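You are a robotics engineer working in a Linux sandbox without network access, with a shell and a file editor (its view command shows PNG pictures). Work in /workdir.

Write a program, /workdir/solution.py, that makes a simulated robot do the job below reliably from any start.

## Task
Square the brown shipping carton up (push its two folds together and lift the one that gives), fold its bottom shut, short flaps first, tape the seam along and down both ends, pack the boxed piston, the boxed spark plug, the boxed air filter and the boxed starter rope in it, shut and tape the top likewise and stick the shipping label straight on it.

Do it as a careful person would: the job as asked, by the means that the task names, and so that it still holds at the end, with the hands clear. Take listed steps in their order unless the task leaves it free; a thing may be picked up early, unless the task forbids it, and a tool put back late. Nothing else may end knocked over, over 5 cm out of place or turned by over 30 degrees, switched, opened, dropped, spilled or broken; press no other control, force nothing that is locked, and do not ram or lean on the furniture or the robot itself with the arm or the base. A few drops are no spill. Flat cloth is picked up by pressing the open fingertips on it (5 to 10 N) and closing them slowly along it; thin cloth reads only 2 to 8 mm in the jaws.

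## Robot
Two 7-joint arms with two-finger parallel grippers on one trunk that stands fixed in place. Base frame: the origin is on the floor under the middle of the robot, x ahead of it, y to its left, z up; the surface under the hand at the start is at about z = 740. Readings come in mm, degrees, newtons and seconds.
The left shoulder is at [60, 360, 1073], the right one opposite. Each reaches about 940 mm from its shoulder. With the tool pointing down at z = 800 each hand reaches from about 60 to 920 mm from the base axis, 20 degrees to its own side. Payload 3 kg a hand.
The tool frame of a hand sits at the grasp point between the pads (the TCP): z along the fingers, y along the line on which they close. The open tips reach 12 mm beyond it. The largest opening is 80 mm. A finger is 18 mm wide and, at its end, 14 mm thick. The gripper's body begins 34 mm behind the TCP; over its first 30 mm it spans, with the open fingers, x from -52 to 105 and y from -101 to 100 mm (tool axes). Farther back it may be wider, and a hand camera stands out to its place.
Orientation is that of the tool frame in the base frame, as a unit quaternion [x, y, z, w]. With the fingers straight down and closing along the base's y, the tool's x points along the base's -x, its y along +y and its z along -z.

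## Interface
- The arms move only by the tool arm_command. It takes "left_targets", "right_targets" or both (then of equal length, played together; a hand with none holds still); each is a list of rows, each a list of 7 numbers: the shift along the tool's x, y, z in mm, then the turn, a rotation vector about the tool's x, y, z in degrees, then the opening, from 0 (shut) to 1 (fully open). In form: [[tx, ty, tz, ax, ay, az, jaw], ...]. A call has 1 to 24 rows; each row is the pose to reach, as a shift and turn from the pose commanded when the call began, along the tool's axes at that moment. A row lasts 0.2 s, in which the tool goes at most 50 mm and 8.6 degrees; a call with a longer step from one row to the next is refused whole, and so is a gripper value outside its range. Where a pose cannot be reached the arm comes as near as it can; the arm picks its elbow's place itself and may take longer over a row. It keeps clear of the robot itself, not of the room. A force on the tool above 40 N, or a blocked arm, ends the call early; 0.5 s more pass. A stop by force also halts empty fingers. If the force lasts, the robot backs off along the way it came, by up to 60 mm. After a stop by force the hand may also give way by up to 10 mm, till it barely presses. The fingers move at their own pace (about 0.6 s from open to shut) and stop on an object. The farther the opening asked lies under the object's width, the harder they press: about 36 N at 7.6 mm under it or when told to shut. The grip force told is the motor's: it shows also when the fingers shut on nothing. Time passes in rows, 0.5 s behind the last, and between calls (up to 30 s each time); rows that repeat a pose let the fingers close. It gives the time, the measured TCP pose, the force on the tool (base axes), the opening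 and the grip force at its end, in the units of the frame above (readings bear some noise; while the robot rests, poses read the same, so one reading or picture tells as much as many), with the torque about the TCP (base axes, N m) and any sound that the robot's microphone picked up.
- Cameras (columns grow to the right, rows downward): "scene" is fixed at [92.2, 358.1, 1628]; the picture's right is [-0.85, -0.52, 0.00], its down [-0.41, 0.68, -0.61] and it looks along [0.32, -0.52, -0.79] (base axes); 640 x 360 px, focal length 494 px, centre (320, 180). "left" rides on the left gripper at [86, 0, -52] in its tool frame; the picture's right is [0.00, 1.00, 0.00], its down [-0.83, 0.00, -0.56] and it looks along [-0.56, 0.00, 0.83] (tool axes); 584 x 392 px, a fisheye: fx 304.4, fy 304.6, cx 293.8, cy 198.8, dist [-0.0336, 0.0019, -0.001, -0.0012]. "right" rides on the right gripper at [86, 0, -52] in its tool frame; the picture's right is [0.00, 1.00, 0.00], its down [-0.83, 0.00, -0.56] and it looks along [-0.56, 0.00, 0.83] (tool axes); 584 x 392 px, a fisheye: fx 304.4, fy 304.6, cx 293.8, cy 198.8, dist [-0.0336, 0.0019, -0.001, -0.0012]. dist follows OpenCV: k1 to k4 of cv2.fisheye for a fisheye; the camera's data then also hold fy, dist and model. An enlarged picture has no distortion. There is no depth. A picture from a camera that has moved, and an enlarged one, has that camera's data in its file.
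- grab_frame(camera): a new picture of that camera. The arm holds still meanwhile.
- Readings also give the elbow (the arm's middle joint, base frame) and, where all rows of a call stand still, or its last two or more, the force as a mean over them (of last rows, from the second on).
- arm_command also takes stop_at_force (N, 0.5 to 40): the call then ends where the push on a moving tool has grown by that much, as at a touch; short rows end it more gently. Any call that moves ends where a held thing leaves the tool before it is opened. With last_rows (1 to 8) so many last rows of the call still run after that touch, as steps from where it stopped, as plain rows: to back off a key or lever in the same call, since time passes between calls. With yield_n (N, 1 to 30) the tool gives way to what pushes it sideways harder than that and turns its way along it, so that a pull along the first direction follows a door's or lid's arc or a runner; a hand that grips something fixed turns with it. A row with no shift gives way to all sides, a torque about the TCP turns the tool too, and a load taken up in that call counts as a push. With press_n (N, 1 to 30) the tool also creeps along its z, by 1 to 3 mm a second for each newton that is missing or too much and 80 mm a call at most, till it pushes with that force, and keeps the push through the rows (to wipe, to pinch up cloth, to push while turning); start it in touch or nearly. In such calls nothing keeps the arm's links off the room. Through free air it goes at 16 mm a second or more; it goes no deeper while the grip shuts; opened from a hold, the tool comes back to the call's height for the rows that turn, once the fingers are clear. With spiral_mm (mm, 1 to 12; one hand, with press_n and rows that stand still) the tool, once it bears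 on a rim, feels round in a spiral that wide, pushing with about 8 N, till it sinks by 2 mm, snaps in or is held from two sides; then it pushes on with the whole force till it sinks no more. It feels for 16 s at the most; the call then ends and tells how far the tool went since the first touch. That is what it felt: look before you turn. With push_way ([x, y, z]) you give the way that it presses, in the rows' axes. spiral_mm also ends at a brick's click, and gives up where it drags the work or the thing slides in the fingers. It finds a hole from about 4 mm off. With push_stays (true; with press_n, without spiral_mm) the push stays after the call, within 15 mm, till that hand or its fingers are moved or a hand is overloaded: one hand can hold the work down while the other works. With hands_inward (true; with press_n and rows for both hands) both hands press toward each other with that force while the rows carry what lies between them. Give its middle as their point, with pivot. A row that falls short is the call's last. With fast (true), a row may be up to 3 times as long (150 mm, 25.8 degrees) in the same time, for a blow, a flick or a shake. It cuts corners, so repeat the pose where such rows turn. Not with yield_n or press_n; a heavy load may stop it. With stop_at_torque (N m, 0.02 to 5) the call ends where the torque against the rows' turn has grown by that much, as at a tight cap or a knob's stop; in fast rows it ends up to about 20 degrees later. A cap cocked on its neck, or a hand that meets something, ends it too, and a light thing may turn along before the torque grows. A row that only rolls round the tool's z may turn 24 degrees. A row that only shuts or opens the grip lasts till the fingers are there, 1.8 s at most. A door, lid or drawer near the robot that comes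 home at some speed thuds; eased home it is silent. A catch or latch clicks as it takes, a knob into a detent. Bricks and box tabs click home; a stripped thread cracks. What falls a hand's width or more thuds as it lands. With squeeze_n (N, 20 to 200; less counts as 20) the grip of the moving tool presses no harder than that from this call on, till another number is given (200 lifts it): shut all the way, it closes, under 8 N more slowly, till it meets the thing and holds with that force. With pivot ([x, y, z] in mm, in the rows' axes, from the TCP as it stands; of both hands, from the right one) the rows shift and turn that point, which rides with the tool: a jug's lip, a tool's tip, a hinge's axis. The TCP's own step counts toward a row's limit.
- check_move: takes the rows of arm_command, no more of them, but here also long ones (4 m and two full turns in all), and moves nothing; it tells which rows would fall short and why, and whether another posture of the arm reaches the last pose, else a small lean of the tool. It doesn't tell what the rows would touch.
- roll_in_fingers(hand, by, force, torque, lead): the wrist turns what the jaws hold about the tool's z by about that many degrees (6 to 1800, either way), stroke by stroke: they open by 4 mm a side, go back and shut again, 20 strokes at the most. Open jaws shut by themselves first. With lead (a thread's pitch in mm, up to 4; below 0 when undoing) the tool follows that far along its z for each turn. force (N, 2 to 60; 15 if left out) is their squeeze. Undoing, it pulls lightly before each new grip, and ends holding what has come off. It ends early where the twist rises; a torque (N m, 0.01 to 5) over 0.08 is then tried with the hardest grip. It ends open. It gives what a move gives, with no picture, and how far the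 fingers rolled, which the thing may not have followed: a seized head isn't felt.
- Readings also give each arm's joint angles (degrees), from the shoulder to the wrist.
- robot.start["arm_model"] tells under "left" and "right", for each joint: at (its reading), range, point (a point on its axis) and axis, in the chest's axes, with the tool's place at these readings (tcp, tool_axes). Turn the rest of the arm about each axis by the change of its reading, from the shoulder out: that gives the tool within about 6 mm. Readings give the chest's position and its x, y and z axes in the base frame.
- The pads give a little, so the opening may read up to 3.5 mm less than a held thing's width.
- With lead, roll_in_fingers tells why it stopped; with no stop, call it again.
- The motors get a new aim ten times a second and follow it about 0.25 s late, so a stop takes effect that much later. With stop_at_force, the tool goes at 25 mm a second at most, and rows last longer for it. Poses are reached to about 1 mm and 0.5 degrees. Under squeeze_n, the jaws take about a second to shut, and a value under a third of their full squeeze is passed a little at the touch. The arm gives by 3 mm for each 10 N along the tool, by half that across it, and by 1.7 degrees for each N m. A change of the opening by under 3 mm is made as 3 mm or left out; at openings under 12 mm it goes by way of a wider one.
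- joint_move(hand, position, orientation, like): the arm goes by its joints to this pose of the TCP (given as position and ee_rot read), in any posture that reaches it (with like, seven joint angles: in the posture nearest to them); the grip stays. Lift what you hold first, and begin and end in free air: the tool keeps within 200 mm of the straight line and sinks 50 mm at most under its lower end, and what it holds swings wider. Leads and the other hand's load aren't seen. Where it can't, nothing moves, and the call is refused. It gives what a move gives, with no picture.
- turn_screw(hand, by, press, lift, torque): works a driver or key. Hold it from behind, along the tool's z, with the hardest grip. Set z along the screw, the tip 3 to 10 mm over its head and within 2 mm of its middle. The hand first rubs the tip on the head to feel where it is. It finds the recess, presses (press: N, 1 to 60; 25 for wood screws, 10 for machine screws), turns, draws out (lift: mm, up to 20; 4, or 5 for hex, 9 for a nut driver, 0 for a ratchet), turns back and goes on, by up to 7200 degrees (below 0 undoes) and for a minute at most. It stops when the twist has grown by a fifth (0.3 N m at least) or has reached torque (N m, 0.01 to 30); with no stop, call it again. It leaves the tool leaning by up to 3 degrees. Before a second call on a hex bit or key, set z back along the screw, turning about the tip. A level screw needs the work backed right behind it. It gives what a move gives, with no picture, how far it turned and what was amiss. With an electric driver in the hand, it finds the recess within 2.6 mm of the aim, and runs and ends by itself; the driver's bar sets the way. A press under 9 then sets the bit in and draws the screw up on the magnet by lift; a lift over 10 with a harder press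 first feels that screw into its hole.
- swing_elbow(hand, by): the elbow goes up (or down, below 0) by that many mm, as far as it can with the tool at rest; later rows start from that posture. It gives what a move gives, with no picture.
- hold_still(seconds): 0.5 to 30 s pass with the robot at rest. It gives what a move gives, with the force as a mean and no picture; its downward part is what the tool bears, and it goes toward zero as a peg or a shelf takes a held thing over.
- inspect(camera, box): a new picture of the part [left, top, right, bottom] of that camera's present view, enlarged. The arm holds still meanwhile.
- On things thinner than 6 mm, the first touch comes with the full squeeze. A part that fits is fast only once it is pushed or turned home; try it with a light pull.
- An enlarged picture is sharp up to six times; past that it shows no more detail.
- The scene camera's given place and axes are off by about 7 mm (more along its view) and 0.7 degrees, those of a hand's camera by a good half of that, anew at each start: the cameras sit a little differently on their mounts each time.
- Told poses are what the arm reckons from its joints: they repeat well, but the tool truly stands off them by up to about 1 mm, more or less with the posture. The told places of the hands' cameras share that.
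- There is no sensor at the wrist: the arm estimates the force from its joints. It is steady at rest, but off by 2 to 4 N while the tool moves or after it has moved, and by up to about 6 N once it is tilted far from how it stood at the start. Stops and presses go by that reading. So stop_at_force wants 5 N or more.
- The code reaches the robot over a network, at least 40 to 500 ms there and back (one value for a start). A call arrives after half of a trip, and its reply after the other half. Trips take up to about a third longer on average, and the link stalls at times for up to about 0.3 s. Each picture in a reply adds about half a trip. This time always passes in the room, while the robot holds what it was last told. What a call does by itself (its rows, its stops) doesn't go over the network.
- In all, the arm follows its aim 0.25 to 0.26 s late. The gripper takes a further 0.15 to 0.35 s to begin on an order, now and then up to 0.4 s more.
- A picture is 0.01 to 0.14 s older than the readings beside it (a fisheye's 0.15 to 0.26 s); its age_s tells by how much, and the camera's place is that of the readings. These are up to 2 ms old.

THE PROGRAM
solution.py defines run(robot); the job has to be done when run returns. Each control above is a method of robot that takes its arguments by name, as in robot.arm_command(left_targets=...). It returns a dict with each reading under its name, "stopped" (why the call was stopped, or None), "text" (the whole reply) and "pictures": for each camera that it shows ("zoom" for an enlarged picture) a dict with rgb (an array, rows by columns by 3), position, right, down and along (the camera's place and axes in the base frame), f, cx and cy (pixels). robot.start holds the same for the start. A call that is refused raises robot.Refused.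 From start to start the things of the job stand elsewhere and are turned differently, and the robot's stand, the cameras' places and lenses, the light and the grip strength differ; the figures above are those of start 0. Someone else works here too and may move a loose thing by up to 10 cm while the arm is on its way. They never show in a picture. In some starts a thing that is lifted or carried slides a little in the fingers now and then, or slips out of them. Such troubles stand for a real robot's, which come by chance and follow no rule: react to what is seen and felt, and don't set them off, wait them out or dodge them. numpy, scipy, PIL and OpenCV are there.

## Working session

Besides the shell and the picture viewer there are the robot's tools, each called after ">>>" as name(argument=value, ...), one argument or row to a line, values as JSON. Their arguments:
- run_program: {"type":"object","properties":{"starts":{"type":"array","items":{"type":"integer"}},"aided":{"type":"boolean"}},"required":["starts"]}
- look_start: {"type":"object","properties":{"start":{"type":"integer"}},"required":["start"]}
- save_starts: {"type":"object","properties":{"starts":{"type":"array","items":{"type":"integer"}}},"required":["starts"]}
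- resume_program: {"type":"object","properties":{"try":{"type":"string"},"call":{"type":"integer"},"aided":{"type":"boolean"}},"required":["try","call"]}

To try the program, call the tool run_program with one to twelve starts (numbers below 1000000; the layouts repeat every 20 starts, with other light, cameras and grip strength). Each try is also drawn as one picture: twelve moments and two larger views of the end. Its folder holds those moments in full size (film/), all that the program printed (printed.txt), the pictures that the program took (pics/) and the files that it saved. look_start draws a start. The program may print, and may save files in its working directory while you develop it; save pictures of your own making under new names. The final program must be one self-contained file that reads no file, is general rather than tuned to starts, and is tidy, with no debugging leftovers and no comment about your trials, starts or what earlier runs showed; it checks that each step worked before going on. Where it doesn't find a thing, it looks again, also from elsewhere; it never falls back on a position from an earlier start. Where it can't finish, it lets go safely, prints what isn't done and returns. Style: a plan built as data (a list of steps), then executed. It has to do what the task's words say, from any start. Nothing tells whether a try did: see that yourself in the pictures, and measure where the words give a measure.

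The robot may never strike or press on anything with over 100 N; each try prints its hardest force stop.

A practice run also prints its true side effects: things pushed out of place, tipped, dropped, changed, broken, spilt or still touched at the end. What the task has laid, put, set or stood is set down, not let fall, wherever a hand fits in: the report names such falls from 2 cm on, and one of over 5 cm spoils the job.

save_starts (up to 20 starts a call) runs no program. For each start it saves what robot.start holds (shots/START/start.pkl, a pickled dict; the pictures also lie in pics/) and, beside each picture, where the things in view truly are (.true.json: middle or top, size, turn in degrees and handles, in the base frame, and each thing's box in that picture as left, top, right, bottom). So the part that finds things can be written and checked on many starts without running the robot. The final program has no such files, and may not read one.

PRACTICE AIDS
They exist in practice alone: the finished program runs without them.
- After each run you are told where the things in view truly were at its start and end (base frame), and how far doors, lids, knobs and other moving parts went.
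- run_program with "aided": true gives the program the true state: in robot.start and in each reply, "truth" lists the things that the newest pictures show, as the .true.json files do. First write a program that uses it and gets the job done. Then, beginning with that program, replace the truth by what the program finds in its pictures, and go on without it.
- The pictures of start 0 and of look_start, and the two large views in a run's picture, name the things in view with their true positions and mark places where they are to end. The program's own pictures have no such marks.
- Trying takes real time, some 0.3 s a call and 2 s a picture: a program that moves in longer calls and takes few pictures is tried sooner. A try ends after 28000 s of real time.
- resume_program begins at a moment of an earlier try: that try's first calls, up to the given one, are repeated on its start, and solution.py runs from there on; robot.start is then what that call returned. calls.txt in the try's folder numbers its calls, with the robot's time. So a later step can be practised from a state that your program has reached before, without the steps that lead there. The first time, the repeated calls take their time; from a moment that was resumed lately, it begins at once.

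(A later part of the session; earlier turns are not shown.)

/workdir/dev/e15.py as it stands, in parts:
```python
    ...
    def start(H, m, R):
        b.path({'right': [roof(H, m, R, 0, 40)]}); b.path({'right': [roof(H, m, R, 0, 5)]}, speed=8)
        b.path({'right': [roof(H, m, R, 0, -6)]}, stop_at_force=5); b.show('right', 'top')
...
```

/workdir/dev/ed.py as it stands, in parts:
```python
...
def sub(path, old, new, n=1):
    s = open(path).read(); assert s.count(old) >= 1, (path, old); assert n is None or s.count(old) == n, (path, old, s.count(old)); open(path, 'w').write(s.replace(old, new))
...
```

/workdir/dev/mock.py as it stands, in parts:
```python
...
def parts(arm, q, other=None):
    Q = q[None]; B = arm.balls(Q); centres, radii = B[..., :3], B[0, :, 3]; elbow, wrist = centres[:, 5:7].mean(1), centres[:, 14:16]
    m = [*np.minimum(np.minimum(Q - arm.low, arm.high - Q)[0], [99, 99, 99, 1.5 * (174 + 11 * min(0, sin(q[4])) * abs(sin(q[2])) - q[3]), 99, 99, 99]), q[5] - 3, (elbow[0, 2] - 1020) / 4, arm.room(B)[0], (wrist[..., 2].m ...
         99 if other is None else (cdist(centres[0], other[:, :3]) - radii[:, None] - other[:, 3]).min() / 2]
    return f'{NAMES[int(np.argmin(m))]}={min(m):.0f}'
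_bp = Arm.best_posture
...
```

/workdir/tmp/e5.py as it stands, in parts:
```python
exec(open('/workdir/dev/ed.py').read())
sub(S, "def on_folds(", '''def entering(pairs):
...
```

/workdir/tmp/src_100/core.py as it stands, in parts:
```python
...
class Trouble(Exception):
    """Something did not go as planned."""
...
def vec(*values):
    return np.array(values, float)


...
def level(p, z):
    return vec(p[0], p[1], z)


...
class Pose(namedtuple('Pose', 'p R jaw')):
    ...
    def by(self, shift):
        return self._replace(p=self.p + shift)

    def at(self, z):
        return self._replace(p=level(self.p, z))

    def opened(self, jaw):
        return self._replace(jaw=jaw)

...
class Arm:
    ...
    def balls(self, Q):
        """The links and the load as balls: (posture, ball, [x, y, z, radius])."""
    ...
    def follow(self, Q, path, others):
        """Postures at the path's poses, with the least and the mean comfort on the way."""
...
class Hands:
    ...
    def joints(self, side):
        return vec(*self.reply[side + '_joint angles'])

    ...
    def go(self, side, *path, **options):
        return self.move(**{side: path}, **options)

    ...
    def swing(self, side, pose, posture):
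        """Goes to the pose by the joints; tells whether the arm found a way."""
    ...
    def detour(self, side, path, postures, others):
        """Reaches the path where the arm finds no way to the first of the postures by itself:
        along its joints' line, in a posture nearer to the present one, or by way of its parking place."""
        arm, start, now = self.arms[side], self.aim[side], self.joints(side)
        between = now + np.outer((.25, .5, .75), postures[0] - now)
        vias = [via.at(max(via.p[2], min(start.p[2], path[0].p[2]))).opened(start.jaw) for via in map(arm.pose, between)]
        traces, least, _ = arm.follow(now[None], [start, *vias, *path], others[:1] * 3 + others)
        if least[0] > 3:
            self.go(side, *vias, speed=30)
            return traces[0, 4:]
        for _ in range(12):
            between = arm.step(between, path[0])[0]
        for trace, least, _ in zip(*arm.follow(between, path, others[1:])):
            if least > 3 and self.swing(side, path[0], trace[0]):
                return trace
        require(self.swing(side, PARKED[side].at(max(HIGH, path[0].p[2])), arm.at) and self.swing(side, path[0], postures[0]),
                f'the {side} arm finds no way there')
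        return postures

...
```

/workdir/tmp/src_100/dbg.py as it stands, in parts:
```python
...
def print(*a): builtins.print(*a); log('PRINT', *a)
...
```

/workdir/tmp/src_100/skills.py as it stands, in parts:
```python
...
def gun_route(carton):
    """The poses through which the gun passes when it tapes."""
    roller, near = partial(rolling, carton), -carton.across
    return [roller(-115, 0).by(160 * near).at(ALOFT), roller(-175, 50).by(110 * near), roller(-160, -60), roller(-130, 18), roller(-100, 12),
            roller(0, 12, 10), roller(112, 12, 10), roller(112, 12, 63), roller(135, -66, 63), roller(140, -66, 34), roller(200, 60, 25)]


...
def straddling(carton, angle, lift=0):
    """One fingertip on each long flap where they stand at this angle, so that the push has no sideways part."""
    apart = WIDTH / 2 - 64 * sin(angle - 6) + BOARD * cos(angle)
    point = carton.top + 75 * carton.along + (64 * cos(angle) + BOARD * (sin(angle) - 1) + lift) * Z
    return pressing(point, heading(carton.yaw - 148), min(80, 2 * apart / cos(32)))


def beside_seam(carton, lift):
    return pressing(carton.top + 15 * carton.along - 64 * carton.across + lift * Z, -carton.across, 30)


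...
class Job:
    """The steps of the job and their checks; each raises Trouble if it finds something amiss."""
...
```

```bash
cd /workdir; sed -n 185,260p runs/101_start902/calls.txt | tr '\n' ';'; echo; sed -n 700,809p src/skills.py; cat src/dbg.py | head -120
```

```text
185 444.1 s arm_command;186 445.5 s hold_still;187 445.9 s grab_frame;188 453.8 s joint_move;189 455.4 s arm_command;190 459.3 s arm_command;191 460.7 s hold_still;192 461.1 s grab_frame;193 463.6 s arm_command;194 465.9 s arm_command;195 468.4 s arm_command;196 470.3 s arm_command;197 476.1 s arm_command;198 480.1 s joint_move;199 484.3 s arm_command;200 487.3 s joint_move;201 489.4 s arm_command;202 491.7 s arm_command;203 493.8 s arm_command;204 496.8 s arm_command;205 501.4 s arm_command;206 503.2 s arm_command;207 508.1 s arm_command;208 510.8 s arm_command;209 512.9 s arm_command;210 514.5 s arm_command;211 517.8 s arm_command;212 524.1 s joint_move;213 525.8 s arm_command;214 527.2 s hold_still;215 527.6 s grab_frame;216 530.7 s arm_command;217 532.6 s arm_command;218 534.0 s hold_still;219 534.5 s grab_frame;220 537.8 s arm_command;221 539.2 s hold_still;222 539.7 s grab_frame;223 544.3 s arm_command;224 545.7 s hold_still;225 546.1 s grab_frame;226 554.2 s joint_move;227 555.8 s arm_command;228 559.8 s arm_command;229 561.2 s hold_still;230 561.7 s grab_frame;231 564.1 s arm_command;232 566.4 s arm_command;233 569.0 s arm_command;234 571.0 s arm_command;235 576.1 s arm_command;236 580.1 s joint_move;237 584.2 s arm_command;238 587.1 s joint_move;239 589.2 s arm_command;240 591.3 s arm_command;241 592.6 s arm_command;242 595.6 s arm_command;243 599.8 s joint_move;244 604.8 s arm_command;245 607.5 s arm_command;246 609.6 s arm_command;247 611.1 s arm_command;248 614.6 s arm_command;249 621.0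 s joint_move;250 622.5 s arm_command;251 623.9 s hold_still;252 624.4 s grab_frame;253 627.3 s arm_command;254 629.3 s arm_command;255 630.7 s hold_still;256 631.2 s grab_frame;257 635.4 s arm_command;258 636.8 s hold_still;259 637.2 s grab_frame;260 641.1 s arm_command;
        presses = [(depth, height) for height in np.linspace(-LEG, -5, 5) for depth in (-143, -131)]
        hands.go('right', *[roller(*at).by(off) for at in (*presses, (-131, 12), (-129, 19))], speed=6)
        require(hands.hears('rip'), 'the tape does not take on the carton')
        hands.go('right', roller(-114, 19), speed=4)
        off = self.bear(roller(-110, 13), Z, 9, hands.wrench('right')) + 4 * Z
        hands.go('right', roller(-100, 9).by(off), speed=4)
        require(hands.pose('right').jaw < HANDLE_WIDTH + 3, 'the roller is caught')
        hands.go('left', straddling(carton, 90, 25), beside_seam(carton, 25), beside_seam(carton, 6), speed=15, spin=6)
        hands.go('left', beside_seam(carton, -14), speed=2)
        hands.go('right', roller(-40, 9, 10).by(off), roller(112, 9, 10).by(off), speed=8)
        hands.go('right', *[roller(112, 9 - lean / 40, lean).by(off) for lean in (25, 40, 52, 63)], speed=8, spin=2.5)
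        hands.go('right', *[roller(*at, 63).by(off) for at in ((124, 7), (134, 5), (143, -1), (147, -19), (143, -19))], speed=4)
        hands.trim('right')
        unloaded = hands.wrench('right')
        off = self.bear(roller(139, -19, 63), along, 6, unloaded)
        off += self.bear(roller(139, -34, 63).by(off), along, 6, unloaded)
        hands.go('right', roller(139, -LEG, 63).by(off), speed=4)
        hands.heard.clear()
        for lean in (50, 44, 41, 38, 35, 32):
            hands.go('right', roller(128 + max(12, 26 * cos(lean) - 11 * sin(lean)), -LEG, lean).by(off), speed=3, spin=2)
            if hands.hears('snap'):
                break
        hands.go('right', roller(165, -LEG, lean), speed=5)
        hands.go('right', roller(200, 60, 25), speed=15)

    def tape(self, z):
        self.return_gun()
        carton = self.berthed(find_folded_carton, z)
        gun, route = self.see('tape gun', 'right', find_gun), gun_route(carton)
        require(not gun.lean, 'the tape gun lies upturned')
        self.take_gun('right', gun, route)
        self.hold_shut(carton, route)
        self.roll_tape(carton)
        self.withdraw('left')
        self.park('left')
        self.put_back('right')

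    def check_taped(self, z):
        """Sees that the flaps stay shut, and that the tape runs along the seam and down both ends."""
        carton = self.see_carton(find_shut_carton, z)
        seam = taped_share(self.eyes.views['right'], carton.top - 110 * carton.along, 220 * carton.along, carton.across)
        require(seam > .8, 'the seam is not taped')
        for side, k in (('right', 1), ('left', -1)):
            end = carton.top + k * (LENGTH / 2 + BOARD) * carton.along
            self.park(SIDES[side == 'left'])
            view = self.eyes.look(side, at_ease(side, end + k * 250 * carton.along, HIGH + 20), end)
            require(taped_share(view, end - 10 * Z, -28 * Z, carton.across) > .6, f'the tape does not run down the {side} end')

    # ------------------------------------------------------------ label

    def press(self, spot):
        self.hands.go('right', spot.by(12 * Z), speed=20)
        require(self.hands.go('right', spot.by(-12 * Z), speed=2.5, touch=8), 'the fingers do not meet the label')
        self.hands.shift('right', -3 * Z, speed=1)

    def lay_label(self):
        """Peels the label off its feeder and lays it on the near long flap.

        The right hand holds its far end down while the left one draws away from the glue.
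        """
        hands, carton = self.hands, self.berthed(find_shut_carton, UPRIGHT)
        label = self.see('label', 'left', find_label)
        (above, before, pinch), lay = label_way(label), partial(laying, carton)
        pin = pressing(carton.top + LABEL_OFFSET * carton.across + 42 * carton.along, heading(carton.yaw + 20), 16, 32)
        swivel = heading(label.yaw + (carton.yaw - 90 - label.yaw) % 360 / 2)        # the wrist has to go the long way round
        carried = shut([above, above._replace(p=at_ease('left', above.p, CARRY)),
                        Pose(at_ease('left', (label.c + carton.c) / 2, CARRY), tool_axes(-Z, swivel), 0), lay(47, 35, 90)])
        hands.ready('left', [above, before, pinch, *carried, lay(47, 35), lay(12, 53), *way_up('left', lay(12, 53))])
        hands.go('left', before.by(40 * Z), speed=25)
        hands.trim('left')
        hands.go('left', before, pinch, speed=8)
        hands.set_jaw('left', 0, 6)
        hands.go('left', before.opened(0).by(50 * Z), speed=4, loose=True)
        hands.go('left', *carried, speed=20, spin=5, loose=True)
        hands.go('left', lay(47, 35, 10), speed=10, loose=True)
        hands.trim('left')
        hands.go('left', lay(47, 35, -1), lay(35, 42), lay(25, 48), lay(12, 53), speed=4, loose=True)
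        hands.ready('right', [*way_up('right', pin)[::-1], pin])
        hands.go('right', way_up('right', pin)[0], speed=30)
        self.press(pin)
        hands.set_jaw('left', 16)
        hands.go('left', lay(12, 53, 0, 16, 35), speed=3, loose=True)
        self.withdraw(*SIDES)

    def label_on_carton(self):
        carton = self.see_carton(find_shut_carton, UPRIGHT)
        label = find_label([self.eyes.views['right']], Thing(carton.top + LABEL_OFFSET * carton.across, carton.yaw + 90, LABEL), 35)
        require(label, 'the label is not on the carton')
        return label

    def press_label(self):
        hands, label = self.hands, self.label_on_carton()
        spots = [Pose(label.c + off * label.axes[:, 1] + TIP * Z, tool_axes(-Z, self.carton.along), 24) for off in (-38, 0, 38)]
        hands.ready('right', [spots[0].at(HIGH), *spots])
        for spot in spots:
            self.press(spot)
            hands.go('right', spot.by(12 * Z), speed=8)
        self.lift('right')

    def check_label(self):
        slant = wrap(self.label_on_carton().yaw - self.carton.yaw - 90)
        require(abs(slant) < 6, f'the label is {abs(slant):.0f} degrees askew')

    def clear_hands(self):
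        for side in SIDES:
            self.park(side)

    def check_clear(self):
        require(all(self.hands.pose(side).p[2] > HIGH - 20 for side in SIDES), 'a hand is not clear')



# ================================================================ development only
import sys, pickle, builtins, traceback, time, base64
from PIL import Image
np.set_printoptions(precision=1, suppress=True, linewidth=200)
_LOG = open('log.txt', 'w')
def log(*a): builtins.print(*a, file=_LOG, flush=True)
def print(*a): builtins.print(*a); log('PRINT', *a)
def truth(rep):
    t = rep.get('truth')
    if isinstance(t, dict): t = t['things']
    return {x['name']: x for x in t or []}
def angles(T):
    c = T.get('brown shipping carton')
    return (f"{c['centre']} {c['yaw']:.0f} {c['tilt']} " if c else '') + ' '.join(sorted(''.join(w[0] for w in n.split()[3:]).rstrip('f') + f"={t['now']:.0f}" for n, t in T.items() if 'now' in t and n.split()[3:] not in (['back', 'wall'],) and (abs(t['now']) > 3.5)))
def true_carton(T):
    g = lambda n, k='centre': vec(*T['brown shipping carton' + n][k]) if 'brown shipping carton' + n in T else None
    pairs = [(g(' left wall'), g(' right wall')), (g(''), g(' back wall'))]
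    cs = [(a + b) / 2 for a, b in pairs if a is not None and b is not None]
    t = T.get('brown shipping carton')
    return (np.mean(cs, 0), t['yaw']) if cs and t else None
class Spy:
    def __init__(s, robot):
        s._r = robot; s.start = dict(robot.start); s.Refused = robot.Refused; s.n = 0; s.T = {}; s.where = {}; s.t = 0
        if 'arm_model' not in s.start: s.start['arm_model'] = MODEL['arm_model']; s.start['chest position'] = MODEL['chest position']
    def __getattr__(s, k):
        f = getattr(s._r, k)
        def call(**kw):
            try: r = f(**kw)
            except s.Refused as e: log('   REFUSED', k, str(e)[:150]); raise
            s.n += 1; s.t = r.get('time', s.t)
            if k == 'grab_frame':
                s.T = truth(r)
                for n, t in s.T.items():
                    if 'centre' in t and (n == 'brown shipping carton' or 'carton' not in n):
                        if n in s.where and 'carton' not in n and np.linalg.norm(s.where[n] - t['centre']) > 12: log('   MOVED', n, s.where[n], t['centre'], t['yaw'], t.get('tilt'))
                        s.where[n] = vec(*t['centre'])
            if k == 'joint_move': log('   jm', kw['hand'], vec(*r[kw['hand'] + '_joint angles']).round(), 'like', vec(*kw['like'][:3]).round())
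            for l in r['text'].split('\n'):
                if l and (('heard' in l) or 'leant' in l or 'out of reach' in l): log(f'   > #{s.n}', l[:150])
            if r.get('stopped') and 'as much as' not in r['stopped']: log(f'   STOP #{s.n}', r['stopped'][:160])
            return r
        return call
_move = Hands.move
def move(self, *a, **k):
    try: return _move(self, *a, **k)
    finally:
        f = sys._getframe(1)
        while f.f_code.co_name in ('go', 'both', 'shift', 'set_jaw', 'move'): f = f.f_back
        s = ''.join(f" | {side[0]} z{self.pose(side).p[2]:.0f} d{self.pose(side).p - self.aim[side].p} F{self.force(side)} w{self.pose(side).jaw}" + (f" g{self.reply[side + '_finger_force']:.0f} T{(self.wrench(side)[1] * 100).round()}" if self.aim[side].jaw == 0 else '') for side in SIDES if self.aim[side].p[2] < HIGH - 5 or self.aim[side].jaw == 0)
        s += ''.join(f" | q{side[0]} {self.joints(side).round().astype(int).tolist()}".replace(', ', ',') for side in SIDES if side in k)
        if s: log(f"  . #{self.robot.n} {f.f_code.co_name}+{f.f_lineno - f.f_code.co_firstlineno}{s}")
Hands.move = move
_fit, FITS = fit, []
def fit(*a):
    f = _fit(*a); FITS.append(f); return f
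_view, NV = Eyes.view, [0]
def view(self, side):
    v = _view(self, side); NV[0] += 1; job = JOB[0]
    pickle.dump(dict(pic=v.picture, T=self.robot.T, mount=self.mounts[side], pose=tuple(self.hands.pose(side)), step=STEP[0], carton=job.carton and tuple(job.carton)), open(f'v{NV[0]:02d}.pkl', 'wb'))
    return v
Eyes.view = view
def logged(name):
    f = globals()[name]
    def g(*a):
        t0 = time.process_time(); r = f(*a); T = JOB[0].hands.robot.T; err = ''
        key = {'find_gun': 'red tape gun', 'find_label': 'shipping label', 'find_box': 'boxed ' + str(a[0])}.get(name)
        if r and key in T:
            c = vec(*T[key]['centre']) + (turn(Z, T[key]['yaw']) @ vec(-37.1, -16.9 * cos(r.lean), 0) if name == 'find_gun' else 0); err = f"err {(r.c - c)[:2]} {wrap(r.yaw - T[key]['yaw'], 90):.1f}"
        if r and isinstance(r, Carton):
            t = true_carton(T); err = (f'err {(r.c - t[0])[:2]} {wrap(r.yaw - t[1], 90):.1f}' if t else '') + f' skew {r.skew:.0f} {vec(*r.flaps).round()} | {angles(T).split("]")[-1]}'
        log(f'   v{NV[0]:02d}', name[5:], *a[:name == 'find_box'], '/'.join(f'{x.edges:.2f},{x.paint:.2f}' for x in FITS).replace('0.', '.'), f'{r.c[:2]} {r.yaw:.1f}' if r else 'NONE', err, f'{time.process_time() - t0:.0f}s'); FITS.clear()
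        return r
    globals()[name] = g
for _n in ('find_tube', 'find_carton', 'find_shut_carton', 'find_gun', 'find_box', 'find_label', 'find_leaflet'): logged(_n)
_tp = taped_share
def taped_share(*a): r = _tp(*a); log(f'   v{NV[0]:02d} taped', round(float(r), 2)); return r
def after(name, side):
    f = getattr(Job, name)
    def g(self, *a): r = f(self, *a); shot(self, side, f'{name}{NV[0]}'); T = self.hands.robot.T.get('red tape gun'); p = self.hands.pose('right'); log('   gun in hand', T and ((vec(*T['centre']) - p.p) @ p.R @ GUN_GRIP.T, T['yaw'], T['tilt']), name == 'hold_shut' and [(n[22:], (np.array([self.carton.along, self.carton.across]) @ (vec(*t['centre']) - self.carton.top)).round().tolist()) for n, t in self.hands.robot.T.items() if 'centre' in t and n[22:] in ('left wall', 'right wall', 'front bottom flap')]); return r
    setattr(Job, name, g)
for _n in ('take_gun', 'hold_shut', 'roll_tape'): after(_n, 'right')
_succeeds = succeeds
def succeeds(job, name, deed):
    def traced(job):
        try: deed(job)
        except Trouble: log('   @', [f'{f.name}' for f in traceback.extract_tb(sys.exc_info()[2])][1:]); raise
    return _succeeds(job, name, traced)
JOB, STEP = [None], ['']
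def plain(x):
    if isinstance(x, dict): return {k: plain(v) for k, v in x.items()}
    if isinstance(x, (Thing, Carton, Pose)): return (type(x).__name__, tuple(x))
    return x
def rich(x):
    if isinstance(x, dict): return {k: rich(v) for k, v in x.items()}
    if isinstance(x, tuple): return globals()[x[0]](*x[1])
    return x
def shot(job, side, name):
    rep = job.hands.robot.grab_frame(camera=side); Image.fromarray(rep['pictures'][side]['rgb']).save(name + '.png')
    pickle.dump(dict(pic=rep['pictures'][side], T=truth(rep), mount=job.eyes.mounts.get(side), pose=side in SIDES and tuple(job.hands.pose(side)), carton=tuple(job.carton)), open(f'w_{name}.pkl', 'wb'))
def start_job(robot):
    job = JOB[0] = Job(Spy(robot))
    if STATE:
        st = rich(pickle.loads(base64.b64decode(STATE))); st.pop('rests', 0); st.pop('lost', 0); job.eyes.mounts = st.pop('mounts'); job.hands.aim = st.pop('aim'); job.__dict__.update(st)
        for arm in job.hands.arms.values(): arm.obstacles = [job.things['leaflet']]
    return job
def run(robot):
    job = start_job(robot); t0 = time.time()
    for i, step in list(enumerate(PLAN))[FIRST:LAST]:
        STEP[0] = step.name; log(f'== {i} {step.name} [{job.hands.robot.t:.0f}s] #{job.hands.robot.n} real {time.time() - t0:.0f}')
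        st = {k: v for k, v in job.__dict__.items() if k not in ('hands', 'eyes', 'sight')}
        pickle.dump((CALL0 + job.hands.robot.n, plain(dict(st, mounts=job.eyes.mounts, aim=job.hands.aim))), open(f's{i:02d}.pkl', 'wb'))
        try: ok = carry_out(job, step)
        except Exception: log(traceback.format_exc()[-900:]); builtins.print('CRASH', step.name); return
        if not ok:
            print('GAVE UP', step.name)
            if step.vital or job.held: return
    log('== end', f'[{job.hands.robot.t:.0f}s] real {time.time() - t0:.0f}'); builtins.print('done')
```

```bash
cd /workdir; cat > tmp/plan.py <<'E'
_fc = find_carton
def find_folded_carton(views, guess, reach): return guess._replace(c=level(vec(443,-195.5,0), guess.c[2]), yaw=float(os.environ.get('YAW', 255)))
E
V=1 B=8 python3 dev/mock.py 2 2>&1 | tail -12; rm tmp/plan.py; grep -l "e230\|" /dev/null; for r in runs/0[89]*_start?02 ; do echo $r; [ -f $r/log.txt ] && awk '/^== 7 /,/^== 8 /' $r/log.txt | grep -E "jm|REFUSED|folded" | cut -c1-220; done; grep -h -B1 -A1 REFUSED runs/09[3-6]*/log.txt | cut -c1-230 | head -40
```

```text
secshobot[l16 r32 a206 f188 r:feeder161 j0]
firlonbot[l16 r18 a265 f250 r:gunB3234 j0]
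seclonbot[l16 r24 a300 f202 r:gunB3229 j0]
    jm right [-134.   63.  135.  127.  -44.   77. -171.]
    jm right [-50.  40. 103. 105.  24. 102. -99.]
       6: mast=13 other=21 sing=19 other=9 mast=17 other=6 q0=[ 56.  -1.  17. 127.   0.  29.   0.]
    jm left [ 56.  -1.  17. 127.   0.  29.   0.]
    jm left [-17. -36.  22. 141.  13.  73.  -3.]
    jm right [-136.   61.  136.  127.  -42.   76. -172.]
    jm right [ 18.  -6.   0. 102.   9. 111.  20.]
tapbot[l16 r13 a7 f95 l:feeder203 j6]
2 e230 t408 c160 cpu12
runs/089_start602
   jm right [-133.   63.  135.  127.  -44.   78. -170.]
   jm right [-51.  40. 105. 106.  24. 102. -99.]
   REFUSED joint_move it found no way there; nothing moved
   jm left [  9. -33.   0. 142.   0.  71.   9.]
   REFUSED joint_move it found no way there; nothing moved
   jm right [-128.   67.  135.  126.  -49.   82. -167.]
   jm right [ 11.  -6.   7. 102.   9. 111.  20.]
   jm right [-130.   65.  135.  127.  -47.   80. -167.]
   jm right [-50.  44. 106. 106.  21. 100. -97.]
   jm left [ 52.  -2.  22. 127.   0.  30.   0.]
   jm left [ -5. -34.  12. 142.   7.  72.   3.]
   jm right [-132.   64.  135.  127.  -46.   79. -169.]
   jm right [ 13.  -6.   5. 102.   9. 111.  20.]
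runs/096_start802
   jm right [-132.   65.  135.  127.  -46.   79. -169.] like [-134.   62.  135.]
   jm right [-49.  42. 104. 104.  22. 101. -97.] like [-50.  40. 103.]
   REFUSED joint_move it found no way there; nothing moved
   jm left [  2. -33.   6. 142.   4.  71.   6.] like [  2. -33.   6.]
   jm right [-134.   62.  135.  127.  -44.   77. -170.] like [-137.   60.  136.]
   jm right [ 16.  -6.   2. 102.   9. 111.  20.] like [18. -6. -0.]
  . #195 put_back+5 | r z1270 d[-0.4 -0.8 -0.3] F[ 1.7  2.7 -1.8] w21.9 g41 T[-69. -25.  31.] | qr [-86,50,96,88,11,139,-136]
   REFUSED joint_move it found no way there; nothing moved
  . #196 ready+22 | r z1270 d[ 0.4 -0.6 -0.1] F[-0.6  0.2 -6.2] w21.9 g42 T[-33.  29.  11.] | qr [-119,73,135,126,-56,88,-160]
--
== 14 fold the first short top flap [723s] #341 real 839
   REFUSED joint_move it found no way there; nothing moved
  . #342 ready+22 | r z1130 d[0.6 0.9 0.1] F[-0.4 -2.1 -0.5] w0.0 g23 T[30.  1. -8.] | qr [7,-26,2,137,1,70,42]
--
X park True now [-71, -36, 61] like [2, -33, 6] got [2, -33, 6] elbow dz 0
   REFUSED joint_move it found no way there; nothing moved
X first False now [2, -33, 6] like [46, 21, 12] got [2, -33, 6] elbow dz 44
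   REFUSED joint_move it found no way there; nothing moved
X again False now [2, -33, 6] like [46, 21, 12] got [2, -33, 6] elbow dz 44
--
  . #161 hold_shut+4 | r z1047 d[-0.2  0.3 -0.3] F[ 0.1  1.6 -3.5] w21.8 g40 T[ -2. -17.  18.] | qr [-23,59,71,85,2,103,-112]
   REFUSED joint_move it found no way there; nothing moved
  . #162 detour+8 | l z1096 d[-3.   0.2 -0.3] F[-0.4 -0.8  0. ] w79.9 | r z1048 d[-0.3  0.5  0. ] F[ 0.   1.1 -5.3] w21.8 g40 T[ 5. -4. 34.] | ql [33,-10,24,131,4,40,-2]
--
  . #342 grasp+16 | l z1131 d[1.  0.4 0.8] F[ 1.1  3.6 -0.9] w47.9 g43 T[-29.  -3.   9.] | ql [-68,-30,83,109,30,77,108]
   REFUSED joint_move it found no way there; nothing moved
  . #344 detour+8 | l z1181 d[-0.   0.1 -0.3] F[ 0.6  2.  -0.7] w47.9 g44 T[-33.  -9.  34.] | ql [-16,23,68,90,-12,72,-82]
```

```bash
cd /workdir; cat > tmp/plan.py <<'E'
def find_folded_carton(views, guess, reach): return guess._replace(c=level(vec(443,-195.5,0), guess.c[2]), yaw=float(os.environ.get('YAW', 255)))
_hs = Job.hold_shut
def hold_shut(self, carton0, route):
    hands = self.hands; L, R = hands.arms['left'], hands.arms['right']
    for dx, dy, yaw in [(443, -195, 255), (452, -200, 250), (443, -195, 250), (443, -195, 245), (452, -200, 255), (452, -200, 259), (430, -200, 250), (470, -200, 250), (470, -200, 245), (452, -230, 250), (452, -170, 250)]:
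        carton = carton0._replace(c=level(vec(dx, dy, 0), carton0.c[2]), yaw=yaw); route = gun_route(carton); near = -carton.across
        postures, m = _bp(R, route, hands.joints('right'), None, hands.joints('right'))
        above, flat, aside = straddling(carton, 35, 25), straddling(carton, 90), beside_seam(carton, 0)
        path = [above.by(200 * near + 60 * Z), above, flat, flat, aside, aside]; others = list(R.balls(postures[[2, 2, 2, 4, 4, 5]]))
        now = hands.joints('left'); tr, ml = _bp(L, path, now, others)
        between = now + np.outer((.25, .5, .75), tr[0] - now); start = hands.aim['left']
        vias = [via.at(max(via.p[2], min(start.p[2], path[0].p[2]))).opened(start.jaw) for via in map(L.pose, between)]
        traces, least, _ = L.follow(now[None], [start, *vias, *path], others[:1] * 4 + others)
        def pairs(q, o):
            B = L.balls(q[None])[0]; d = cdist(B[:, :3], o[:, :3]) - B[:, 3:] - o[:, 3]; return f'{d.min():.0f}{np.unravel_index(d.argmin(), d.shape)}'.replace('np.int64', '')
        builtins.print(dx, dy, yaw, f'right {m:.0f} left {ml:.1f} line {least[0]:.1f}', tr[0], traces[0, 4], [pairs(q, o) for q, o in zip(tr, others)][3:], [parts(L, q, o) for q, o in zip(traces[0, 4:], others)])
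    raise Trouble('x')
Job.hold_shut = hold_shut
E
B=8 python3 dev/mock.py 2 2>&1 | tail -12; grep -n "HAND_RODS =" -A3 src/core.py;  grep -n "PARKED =" -B2 -A12 src/core.py
```

```text
443 -195 255 right 21 left 5.6 line 4.3 [ 56.  -1.  17. 127.   0.  29.   0.] [ 46.  -1.  27. 127.   1.  29.   0.] ['17((15), (30))', '53((22), (33))', '11((23), (32))'] ['mast=13', 'other=21', 'sing=19', 'other=4', 'mast=23', 'other=6']
452 -200 250 right 22 left 5.6 line 5.6 [ 57.  -3.  15. 129.   7.  29. -11.] [ 49.  -3.  23. 129.   7.  29. -11.] ['34((15), (30))', '53((22), (33))', '11((23), (32))'] ['mast=14', 'other=25', 'sing=20', 'other=13', 'mast=21', 'other=6']
443 -195 250 right 21 left 5.6 line 5.6 [ 56.  -4.  17. 130.   7.  29. -10.] [ 49.  -4.  24. 130.   8.  29. -11.] ['33((15), (30))', '53((22), (33))', '11((23), (32))'] ['mast=11', 'other=26', 'sing=19', 'other=13', 'sing=21', 'other=6']
443 -195 245 right 21 left 5.6 line 5.6 [ 57.  -7.  15. 133.  13.  29. -21.] [ 52.  -7.  20. 133.  14.  30. -21.] ['46((16), (22))', '53((22), (33))', '11((23), (32))'] ['mast=10', 'other=28', 'sing=20', 'sing=20', 'sing=18', 'other=6']
452 -200 255 right 20 left 5.6 line 4.7 [ 57.   0.  16. 126.   0.  29.  -0.] [ 46.   0.  27. 126.   0.  29.  -0.] ['19((15), (30))', '53((22), (33))', '11((23), (32))'] ['mast=15', 'other=19', 'sing=20', 'other=5', 'mast=22', 'other=6']
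452 -200 259 right 20 left 5.6 line -1.4 [ 62.   3.  12. 123.  -4.  30.   8.] [ 45.   3.  29. 123.  -6.  30.   9.] ['11((15), (30))', '53((22), (33))', '11((23), (32))'] ['mast=16', 'other=14', 'other=18', 'other=-1', 'mast=23', 'other=6']
430 -200 250 right 21 left 5.6 line 5.6 [ 56.  -4.  18. 130.   6.  29.  -8.] [ 49.  -4.  25. 130.   7.  29.  -9.] ['29((15), (30))', '53((22), (33))', '11((23), (32))'] ['mast=9', 'sing=27', 'sing=19', 'other=11', 'mast=21', 'other=6']
470 -200 250 right 22 left 5.6 line 5.6 [ 57.  -2.  14. 128.   7.  29. -13.] [ 48.  -2.  22. 128.   8.  29. -13.] ['38((15), (30))', '53((22), (33))', '11((23), (32))'] ['mast=18', 'other=20', 'sing=22', 'other=15', 'mast=19', 'other=6']
470 -200 245 right 20 left 5.6 line 5.6 [ 56.  -5.  13. 131.  13.  30. -23.] [ 51.  -5.  19. 131.  14.  30. -24.] ['46((16), (22))', '53((22), (33))', '11((23), (32))'] ['mast=19', 'other=24', 'sing=23', 'sing=23', 'sing=18', 'other=6']
452 -230 250 right 21 left 5.6 line 5.6 [ 57.   2.  16. 123.   3.  30.  -7.] [ 48.   2.  26. 123.   3.  30.  -7.] ['27((15), (30))', '53((22), (33))', '11((23), (32))'] ['mast=16', 'other=21', 'sing=23', 'other=9', 'mast=18', 'other=6']
452 -170 250 right 22 left 5.6 line 5.6 [ 59.  -8.  12. 134.   9.  29. -14.] [ 50.  -8.  21. 134.  12.  29. -15.] ['45((15), (30))', '53((22), (33))', '11((23), (32))'] ['mast=11', 'other=24', 'sing=18', 'sing=18', 'sing=19', 'other=6']
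2 e230 t296 c119 cpu15 [ 413. -197.]279>[60.  0.]272 tapbot[l16 r13 a339 f116 l:label314 j1] !!x @hold_shut
187:HAND_RODS = [(vec(0, 0, -245), vec(0, 0, -125), 50, 3), (vec(0, -72, -68), vec(0, 72, -68), 34, 4), (vec(-40, 0, -64), vec(96, 0, -64), 24, 3)]
188-
189-
190-def at_ease(side, point, z):
184-LEFT_BOUND = 520.0                      # the room's wall may stand this near
185-SHOULDER = {'left': vec(60, 360, 1073), 'right': vec(60, -360, 1073)}
186:PARKED = {'left': Pose(vec(430, 300, HIGH), tool_axes(-Z, -X), 80), 'right': Pose(vec(430, -520, HIGH), tool_axes(-Z, -X), 80)}
187-HAND_RODS = [(vec(0, 0, -245), vec(0, 0, -125), 50, 3), (vec(0, -72, -68), vec(0, 72, -68), 34, 4), (vec(-40, 0, -64), vec(96, 0, -64), 24, 3)]
188-
189-
190-def at_ease(side, point, z):
191-    """The nearest point at this height that the arm reaches with ease."""
192-    reach = level(point - SHOULDER[side], 0)
193-    return level(SHOULDER[side] + unit(reach) * np.clip(np.linalg.norm(reach), 380, 570 - .6 * max(0, z - 1150)), z)
194-
195-
196-class Arm:
197-    """Kinematics of one arm for many postures at once; foretells how it follows a path."""
198-
```

```bash
cd /workdir; rm tmp/plan.py; python3 - <<'E'
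exec(open('/workdir/dev/ed.py').read())
sub(C, '''        traces, least, _ = arm.follow(now[None], [start, *vias, *path], others[:1] * 3 + others)
        if least[0] > 3:
            self.go(side, *vias, speed=30)
            return traces[0, 4:]
''', '''        if arm.follow(now[None], [start, *vias], others[:1] * 4)[1][0] > 3:
            self.go(side, *vias, speed=30)
            if self.swing(side, path[0], postures[0]):
                return postures
            traces, least, _ = arm.follow(self.joints(side)[None], [vias[-1], *path], others)
            if least[0] > 0:
                return traces[0, 1:]
''')
E
grep -n "def detour" -A24 src/core.py; cat tmp/legs.py; ls runs/101_start918/pics | tail -12; python3 - <<'E'
from PIL import Image
import glob
ims=[Image.open(f'/workdir/runs/101_start{n}/film.png') for n in (904,907,908,911,912,913,915,918,905,916,919)]
print(ims[0].size)
W=Image.new('RGB',(4*400,3*300))
for i,im in enumerate(ims): W.paste(im.crop((300,680,620,920)).resize((400,300),Image.LANCZOS),((i%4)*400,(i//4)*300))
W.save('/workdir/tmp/a.png')
E
```

```text
389:    def detour(self, side, path, postures, others):
390-        """Reaches the path where the arm finds no way to the first of the postures by itself:
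391-        along its joints' line, in a posture nearer to the present one, or by way of its parking place."""
392-        arm, start, now = self.arms[side], self.aim[side], self.joints(side)
393-        between = now + np.outer((.25, .5, .75), postures[0] - now)
394-        vias = [via.at(max(via.p[2], min(start.p[2], path[0].p[2]))).opened(start.jaw) for via in map(arm.pose, between)]
395-        if arm.follow(now[None], [start, *vias], others[:1] * 4)[1][0] > 3:
396-            self.go(side, *vias, speed=30)
397-            if self.swing(side, path[0], postures[0]):
398-                return postures
399-            traces, least, _ = arm.follow(self.joints(side)[None], [vias[-1], *path], others)
400-            if least[0] > 0:
401-                return traces[0, 1:]
402-        for _ in range(12):
403-            between = arm.step(between, path[0])[0]
404-        for trace, least, _ in zip(*arm.follow(between, path, others[1:])):
405-            if least > 3 and self.swing(side, path[0], trace[0]):
406-                return trace
407-        require(self.swing(side, PARKED[side].at(max(HIGH, path[0].p[2])), arm.at) and self.swing(side, path[0], postures[0]),
408-                f'the {side} arm finds no way there')
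409-        return postures
410-
411-    def ready(self, side, path, partner=None, like=None):
412-        """Brings a raised hand to the path's first pose, in a posture from which the arm can follow the rest.
413-
"""usage: tmp/legs.py RUN: rectified tape views"""
exec(open('/workdir/dev/vlib.py').read())
import re
ims=[]
for d in sorted(glob.glob(f'runs/{sys.argv[1]}*')):
    for l in open(d+'/log.txt'):
        m=re.match(r'\s+(v\d+) taped (\S+)',l)
        if not m: continue
        D=pickle.load(open(f'{d}/{m[1]}.pkl','rb')); v=View(D['pic'],D['mount']); c=Carton(*D['carton'])
        k=1 if (v.p-c.c)@c.along>0 else -1; end=c.top+k*123.5*c.along
        P=end+np.arange(-90,90.)[None,:,None]*c.across*k-np.arange(-10,90.)[:,None,None]*Z
        if v.p[2]>1250: P=c.top+np.arange(-135,135,1.5)[None,:,None]*c.along-np.arange(-75,75,1.5)[:,None,None]*c.across
        im=np.clip(v.at(v.picture['rgb'],P)*(1 if v.p[2]>1250 else 1.5),0,255).astype(np.uint8); cv2.putText(im,f'{d[-3:]} {m[1]} {m[2]}',(2,96),0,.4,(255,255,255)); ims.append(im)
sheet(ims,6,scale=float(sys.argv[2]) if sys.argv[2:] else 1)
619_left.json
619_left.png
624_right.json
624_right.png
627_right.json
627_right.png
631_left.json
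631_left.png
656_right.json
656_right.png
673_right.json
673_right.png
(1280, 1000)
```

View /workdir/tmp/a.png

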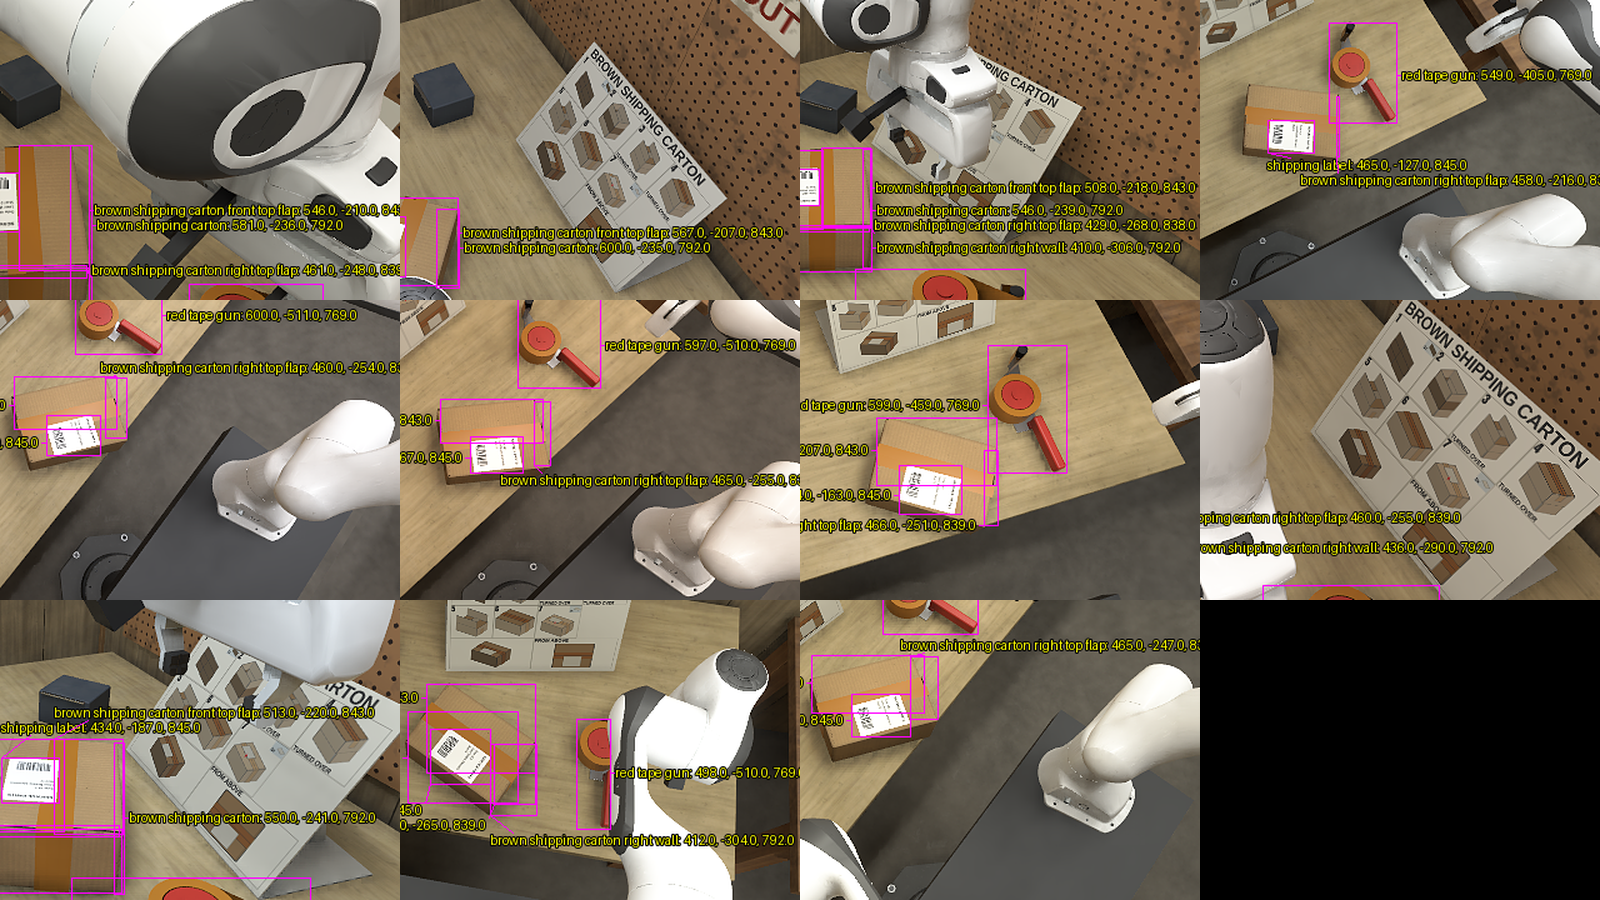

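View /workdir/runs/101_start918/film.png

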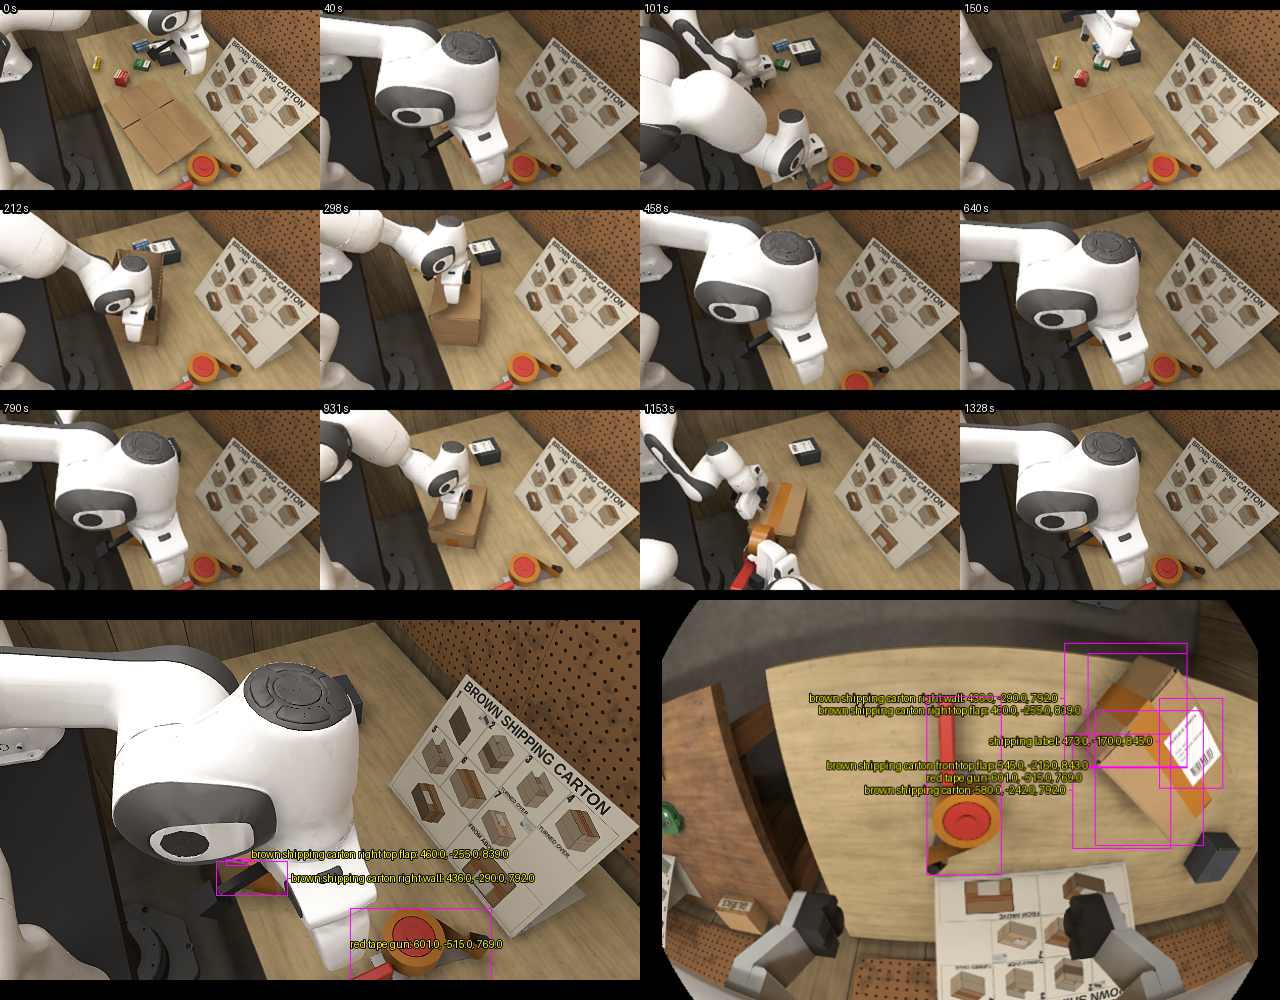

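```bash
cd /workdir; cat dev/vlib.py | head -30; cat runs/101_start918/pics/619_left.json | head -c 600; grep -n "class View" -A40 src/view.py
```

```text
"""offline vision helpers: DATA[n][view] = (pic, truth, pose)"""
import sys, os, pickle, glob, json, time
os.chdir('/workdir')
for f in ('core','view','find'): exec(open(f'src/{f}.py').read())
from PIL import Image, ImageDraw
np.set_printoptions(precision=1, suppress=True, linewidth=200)
log = print
DATA = {int(f.split('start')[1][:3]) - 100: pickle.load(open(f, 'rb')) for f in sorted(glob.glob('runs/*_start1[01][0-9]/survey.pkl'))}
TRUE = {int(k): v for k, v in json.load(open('dev/extra.json')).items()}
def sheet(ims, cols, name='tmp/a.png', scale=1):
    ims = [np.clip(np.asarray(i), 0, 255).astype(np.uint8) for i in ims]; ims = [np.dstack([i] * 3) if i.ndim == 2 else i for i in ims]
    h = max(i.shape[0] for i in ims); w = max(i.shape[1] for i in ims); rows = -(-len(ims) // cols)
    out = np.zeros((rows * h, cols * w, 3), np.uint8)
    for k, i in enumerate(ims): out[k // cols * h:k // cols * h + i.shape[0], k % cols * w:k % cols * w + i.shape[1]] = i
    im = Image.fromarray(out); im.resize((int(im.width * scale), int(im.height * scale)), Image.LANCZOS).save(name)
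def draw(view, shape, scale=2, crop=None):
    im = cv2.resize(view.picture['rgb'], None, fx=scale, fy=scale, interpolation=cv2.INTER_CUBIC)
    solid = shape.shape[2] == 3; L = (borders(shape) if solid else shape)[0]
    P = (L[:, :1] + L[:, 1:] * np.linspace(.03, .97, 14)[:, None]).reshape(1, -1, 3)
    ok = view.sees(P, shape)[0] if solid else np.ones(P.shape[1], bool); u, v = view.pixels(P[0])
    for a, b in zip(u[ok], v[ok]): cv2.circle(im, (int((a + .5) * scale), int((b + .5) * scale)), 1, (0, 255, 255), -1)
    if crop: a, b = int(np.clip(u.mean() * scale - crop, 0, im.shape[1] - 2 * crop)), int(np.clip(v.mean() * scale - crop, 0, im.shape[0] - 2 * crop)); im = im[b:b + 2 * crop, a:a + 2 * crop]
    return im
one = lambda P: [np.array([p]) for p in P]
_fit = fit; FITS = []
def fit(views, shape, *a):
    f = _fit(views, shape, *a); FITS.append((f, shape(*f.values[:, None]))); return f
def scores():
    s = '/'.join(f'{f.edges:.2f},{f.paint:.2f}' for f, _ in FITS).replace('0.', '.'); FITS.clear(); return s
{"position": [592.4, 157.0, 1148.5], "right": [-0.0035, 0.7659, -0.6429], "down": [0.9995, -0.0179, -0.0267], "along": [-0.0318, -0.6428, -0.7654], "f": 304.4, "cx": 293.8, "cy": 198.8, "fy": 304.6, "dist": [-0.0336, 0.0019, -0.001, -0.0012], "model": "fisheye", "age_s": 0.164}30:class View:
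31-    """A hand camera's picture. `mount` is a small turn that corrects the camera's told axes.
32-
33-    `tone` holds brightness, redness and blueness against the table's wood; `edges` the edges' strength and direction.
34-    """
35-
36-    def __init__(self, picture, mount, jaw=80):
37-        self.picture, self.p = picture, vec(*picture['position'])
38-        self.R = self.axes(mount)
39-        red, green, blue = np.moveaxis(np.log(picture['rgb'].astype(np.float32) + 12), 2, 0)
40-        self.colour = np.dstack([(red + green + blue) / 3, red - green, blue - green])
41-        gap = max(0, 1.4 * jaw - 22)
42-        half = np.array([(228, 4), (284, 100), (284, 320), (221, 320), (gap + 76, 260), (gap, 260), (gap, 362)])
43-        clear_of_fingers = np.vstack([half, half[::-1] * (-1, 1)]) + (picture['cx'], 0)
44-        self.usable = cv2.fillPoly(np.zeros_like(red), [np.int32(clear_of_fingers)], 1)
45-        tone = blurred(self.colour, 1)
46-        wood = tone[(self.usable > 0) & (tone[..., 0] > 4.4) & (abs(tone[..., 2] + .35) < .25)]
47-        require(len(wood), 'a camera does not show the table')
48-        wood = wood[abs(wood[:, 2] - np.percentile(wood[:, 2], 35, method='nearest')) < .08]
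49-        self.tone = tone - np.median(wood[wood[:, 1] <= np.percentile(wood[:, 1], 40)], 0)
50-        smooth = blurred(self.colour * np.float32([1, 3, 1.5]), 1.2)
51-        du, dv = (cv2.Sobel(smooth, -1, *order, scale=1 / 8) for order in ((1, 0), (0, 1)))
52-        steep = np.sqrt((du * du + dv * dv).sum(2))
53-        edges = np.dstack([(du * du - dv * dv).sum(2), 2 * (du * dv).sum(2)]) * (self.usable / (steep + 1e-6) / (steep + .04))[..., None]
54-        self.edges = [blurred(edges, .8), blurred(edges, 2.7), blurred(edges, 1.5) + blurred(edges, 5)]
55-
56-    def axes(self, mount):
57-        told = np.column_stack([self.picture[name] for name in ('right', 'down', 'along')])
58-        return told @ Rotation.from_rotvec(mount, degrees=True).as_matrix()
59-
60-    def from_nearer(self, by):
61-        """The same picture, taken as if the camera sat that much farther ahead on its mount."""
62-        view = copy(self)
63-        view.p = self.p + by * self.R[:, 2]
64-        return view
65-
66-    def pixels(self, points):
67-        picture = self.picture
68-        x, y, z = np.moveaxis(np.float32((points - self.p) @ self.R), -1, 0)
69-        r = np.hypot(x, y) + 1e-6
70-        angle = np.arctan2(r, z)
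```

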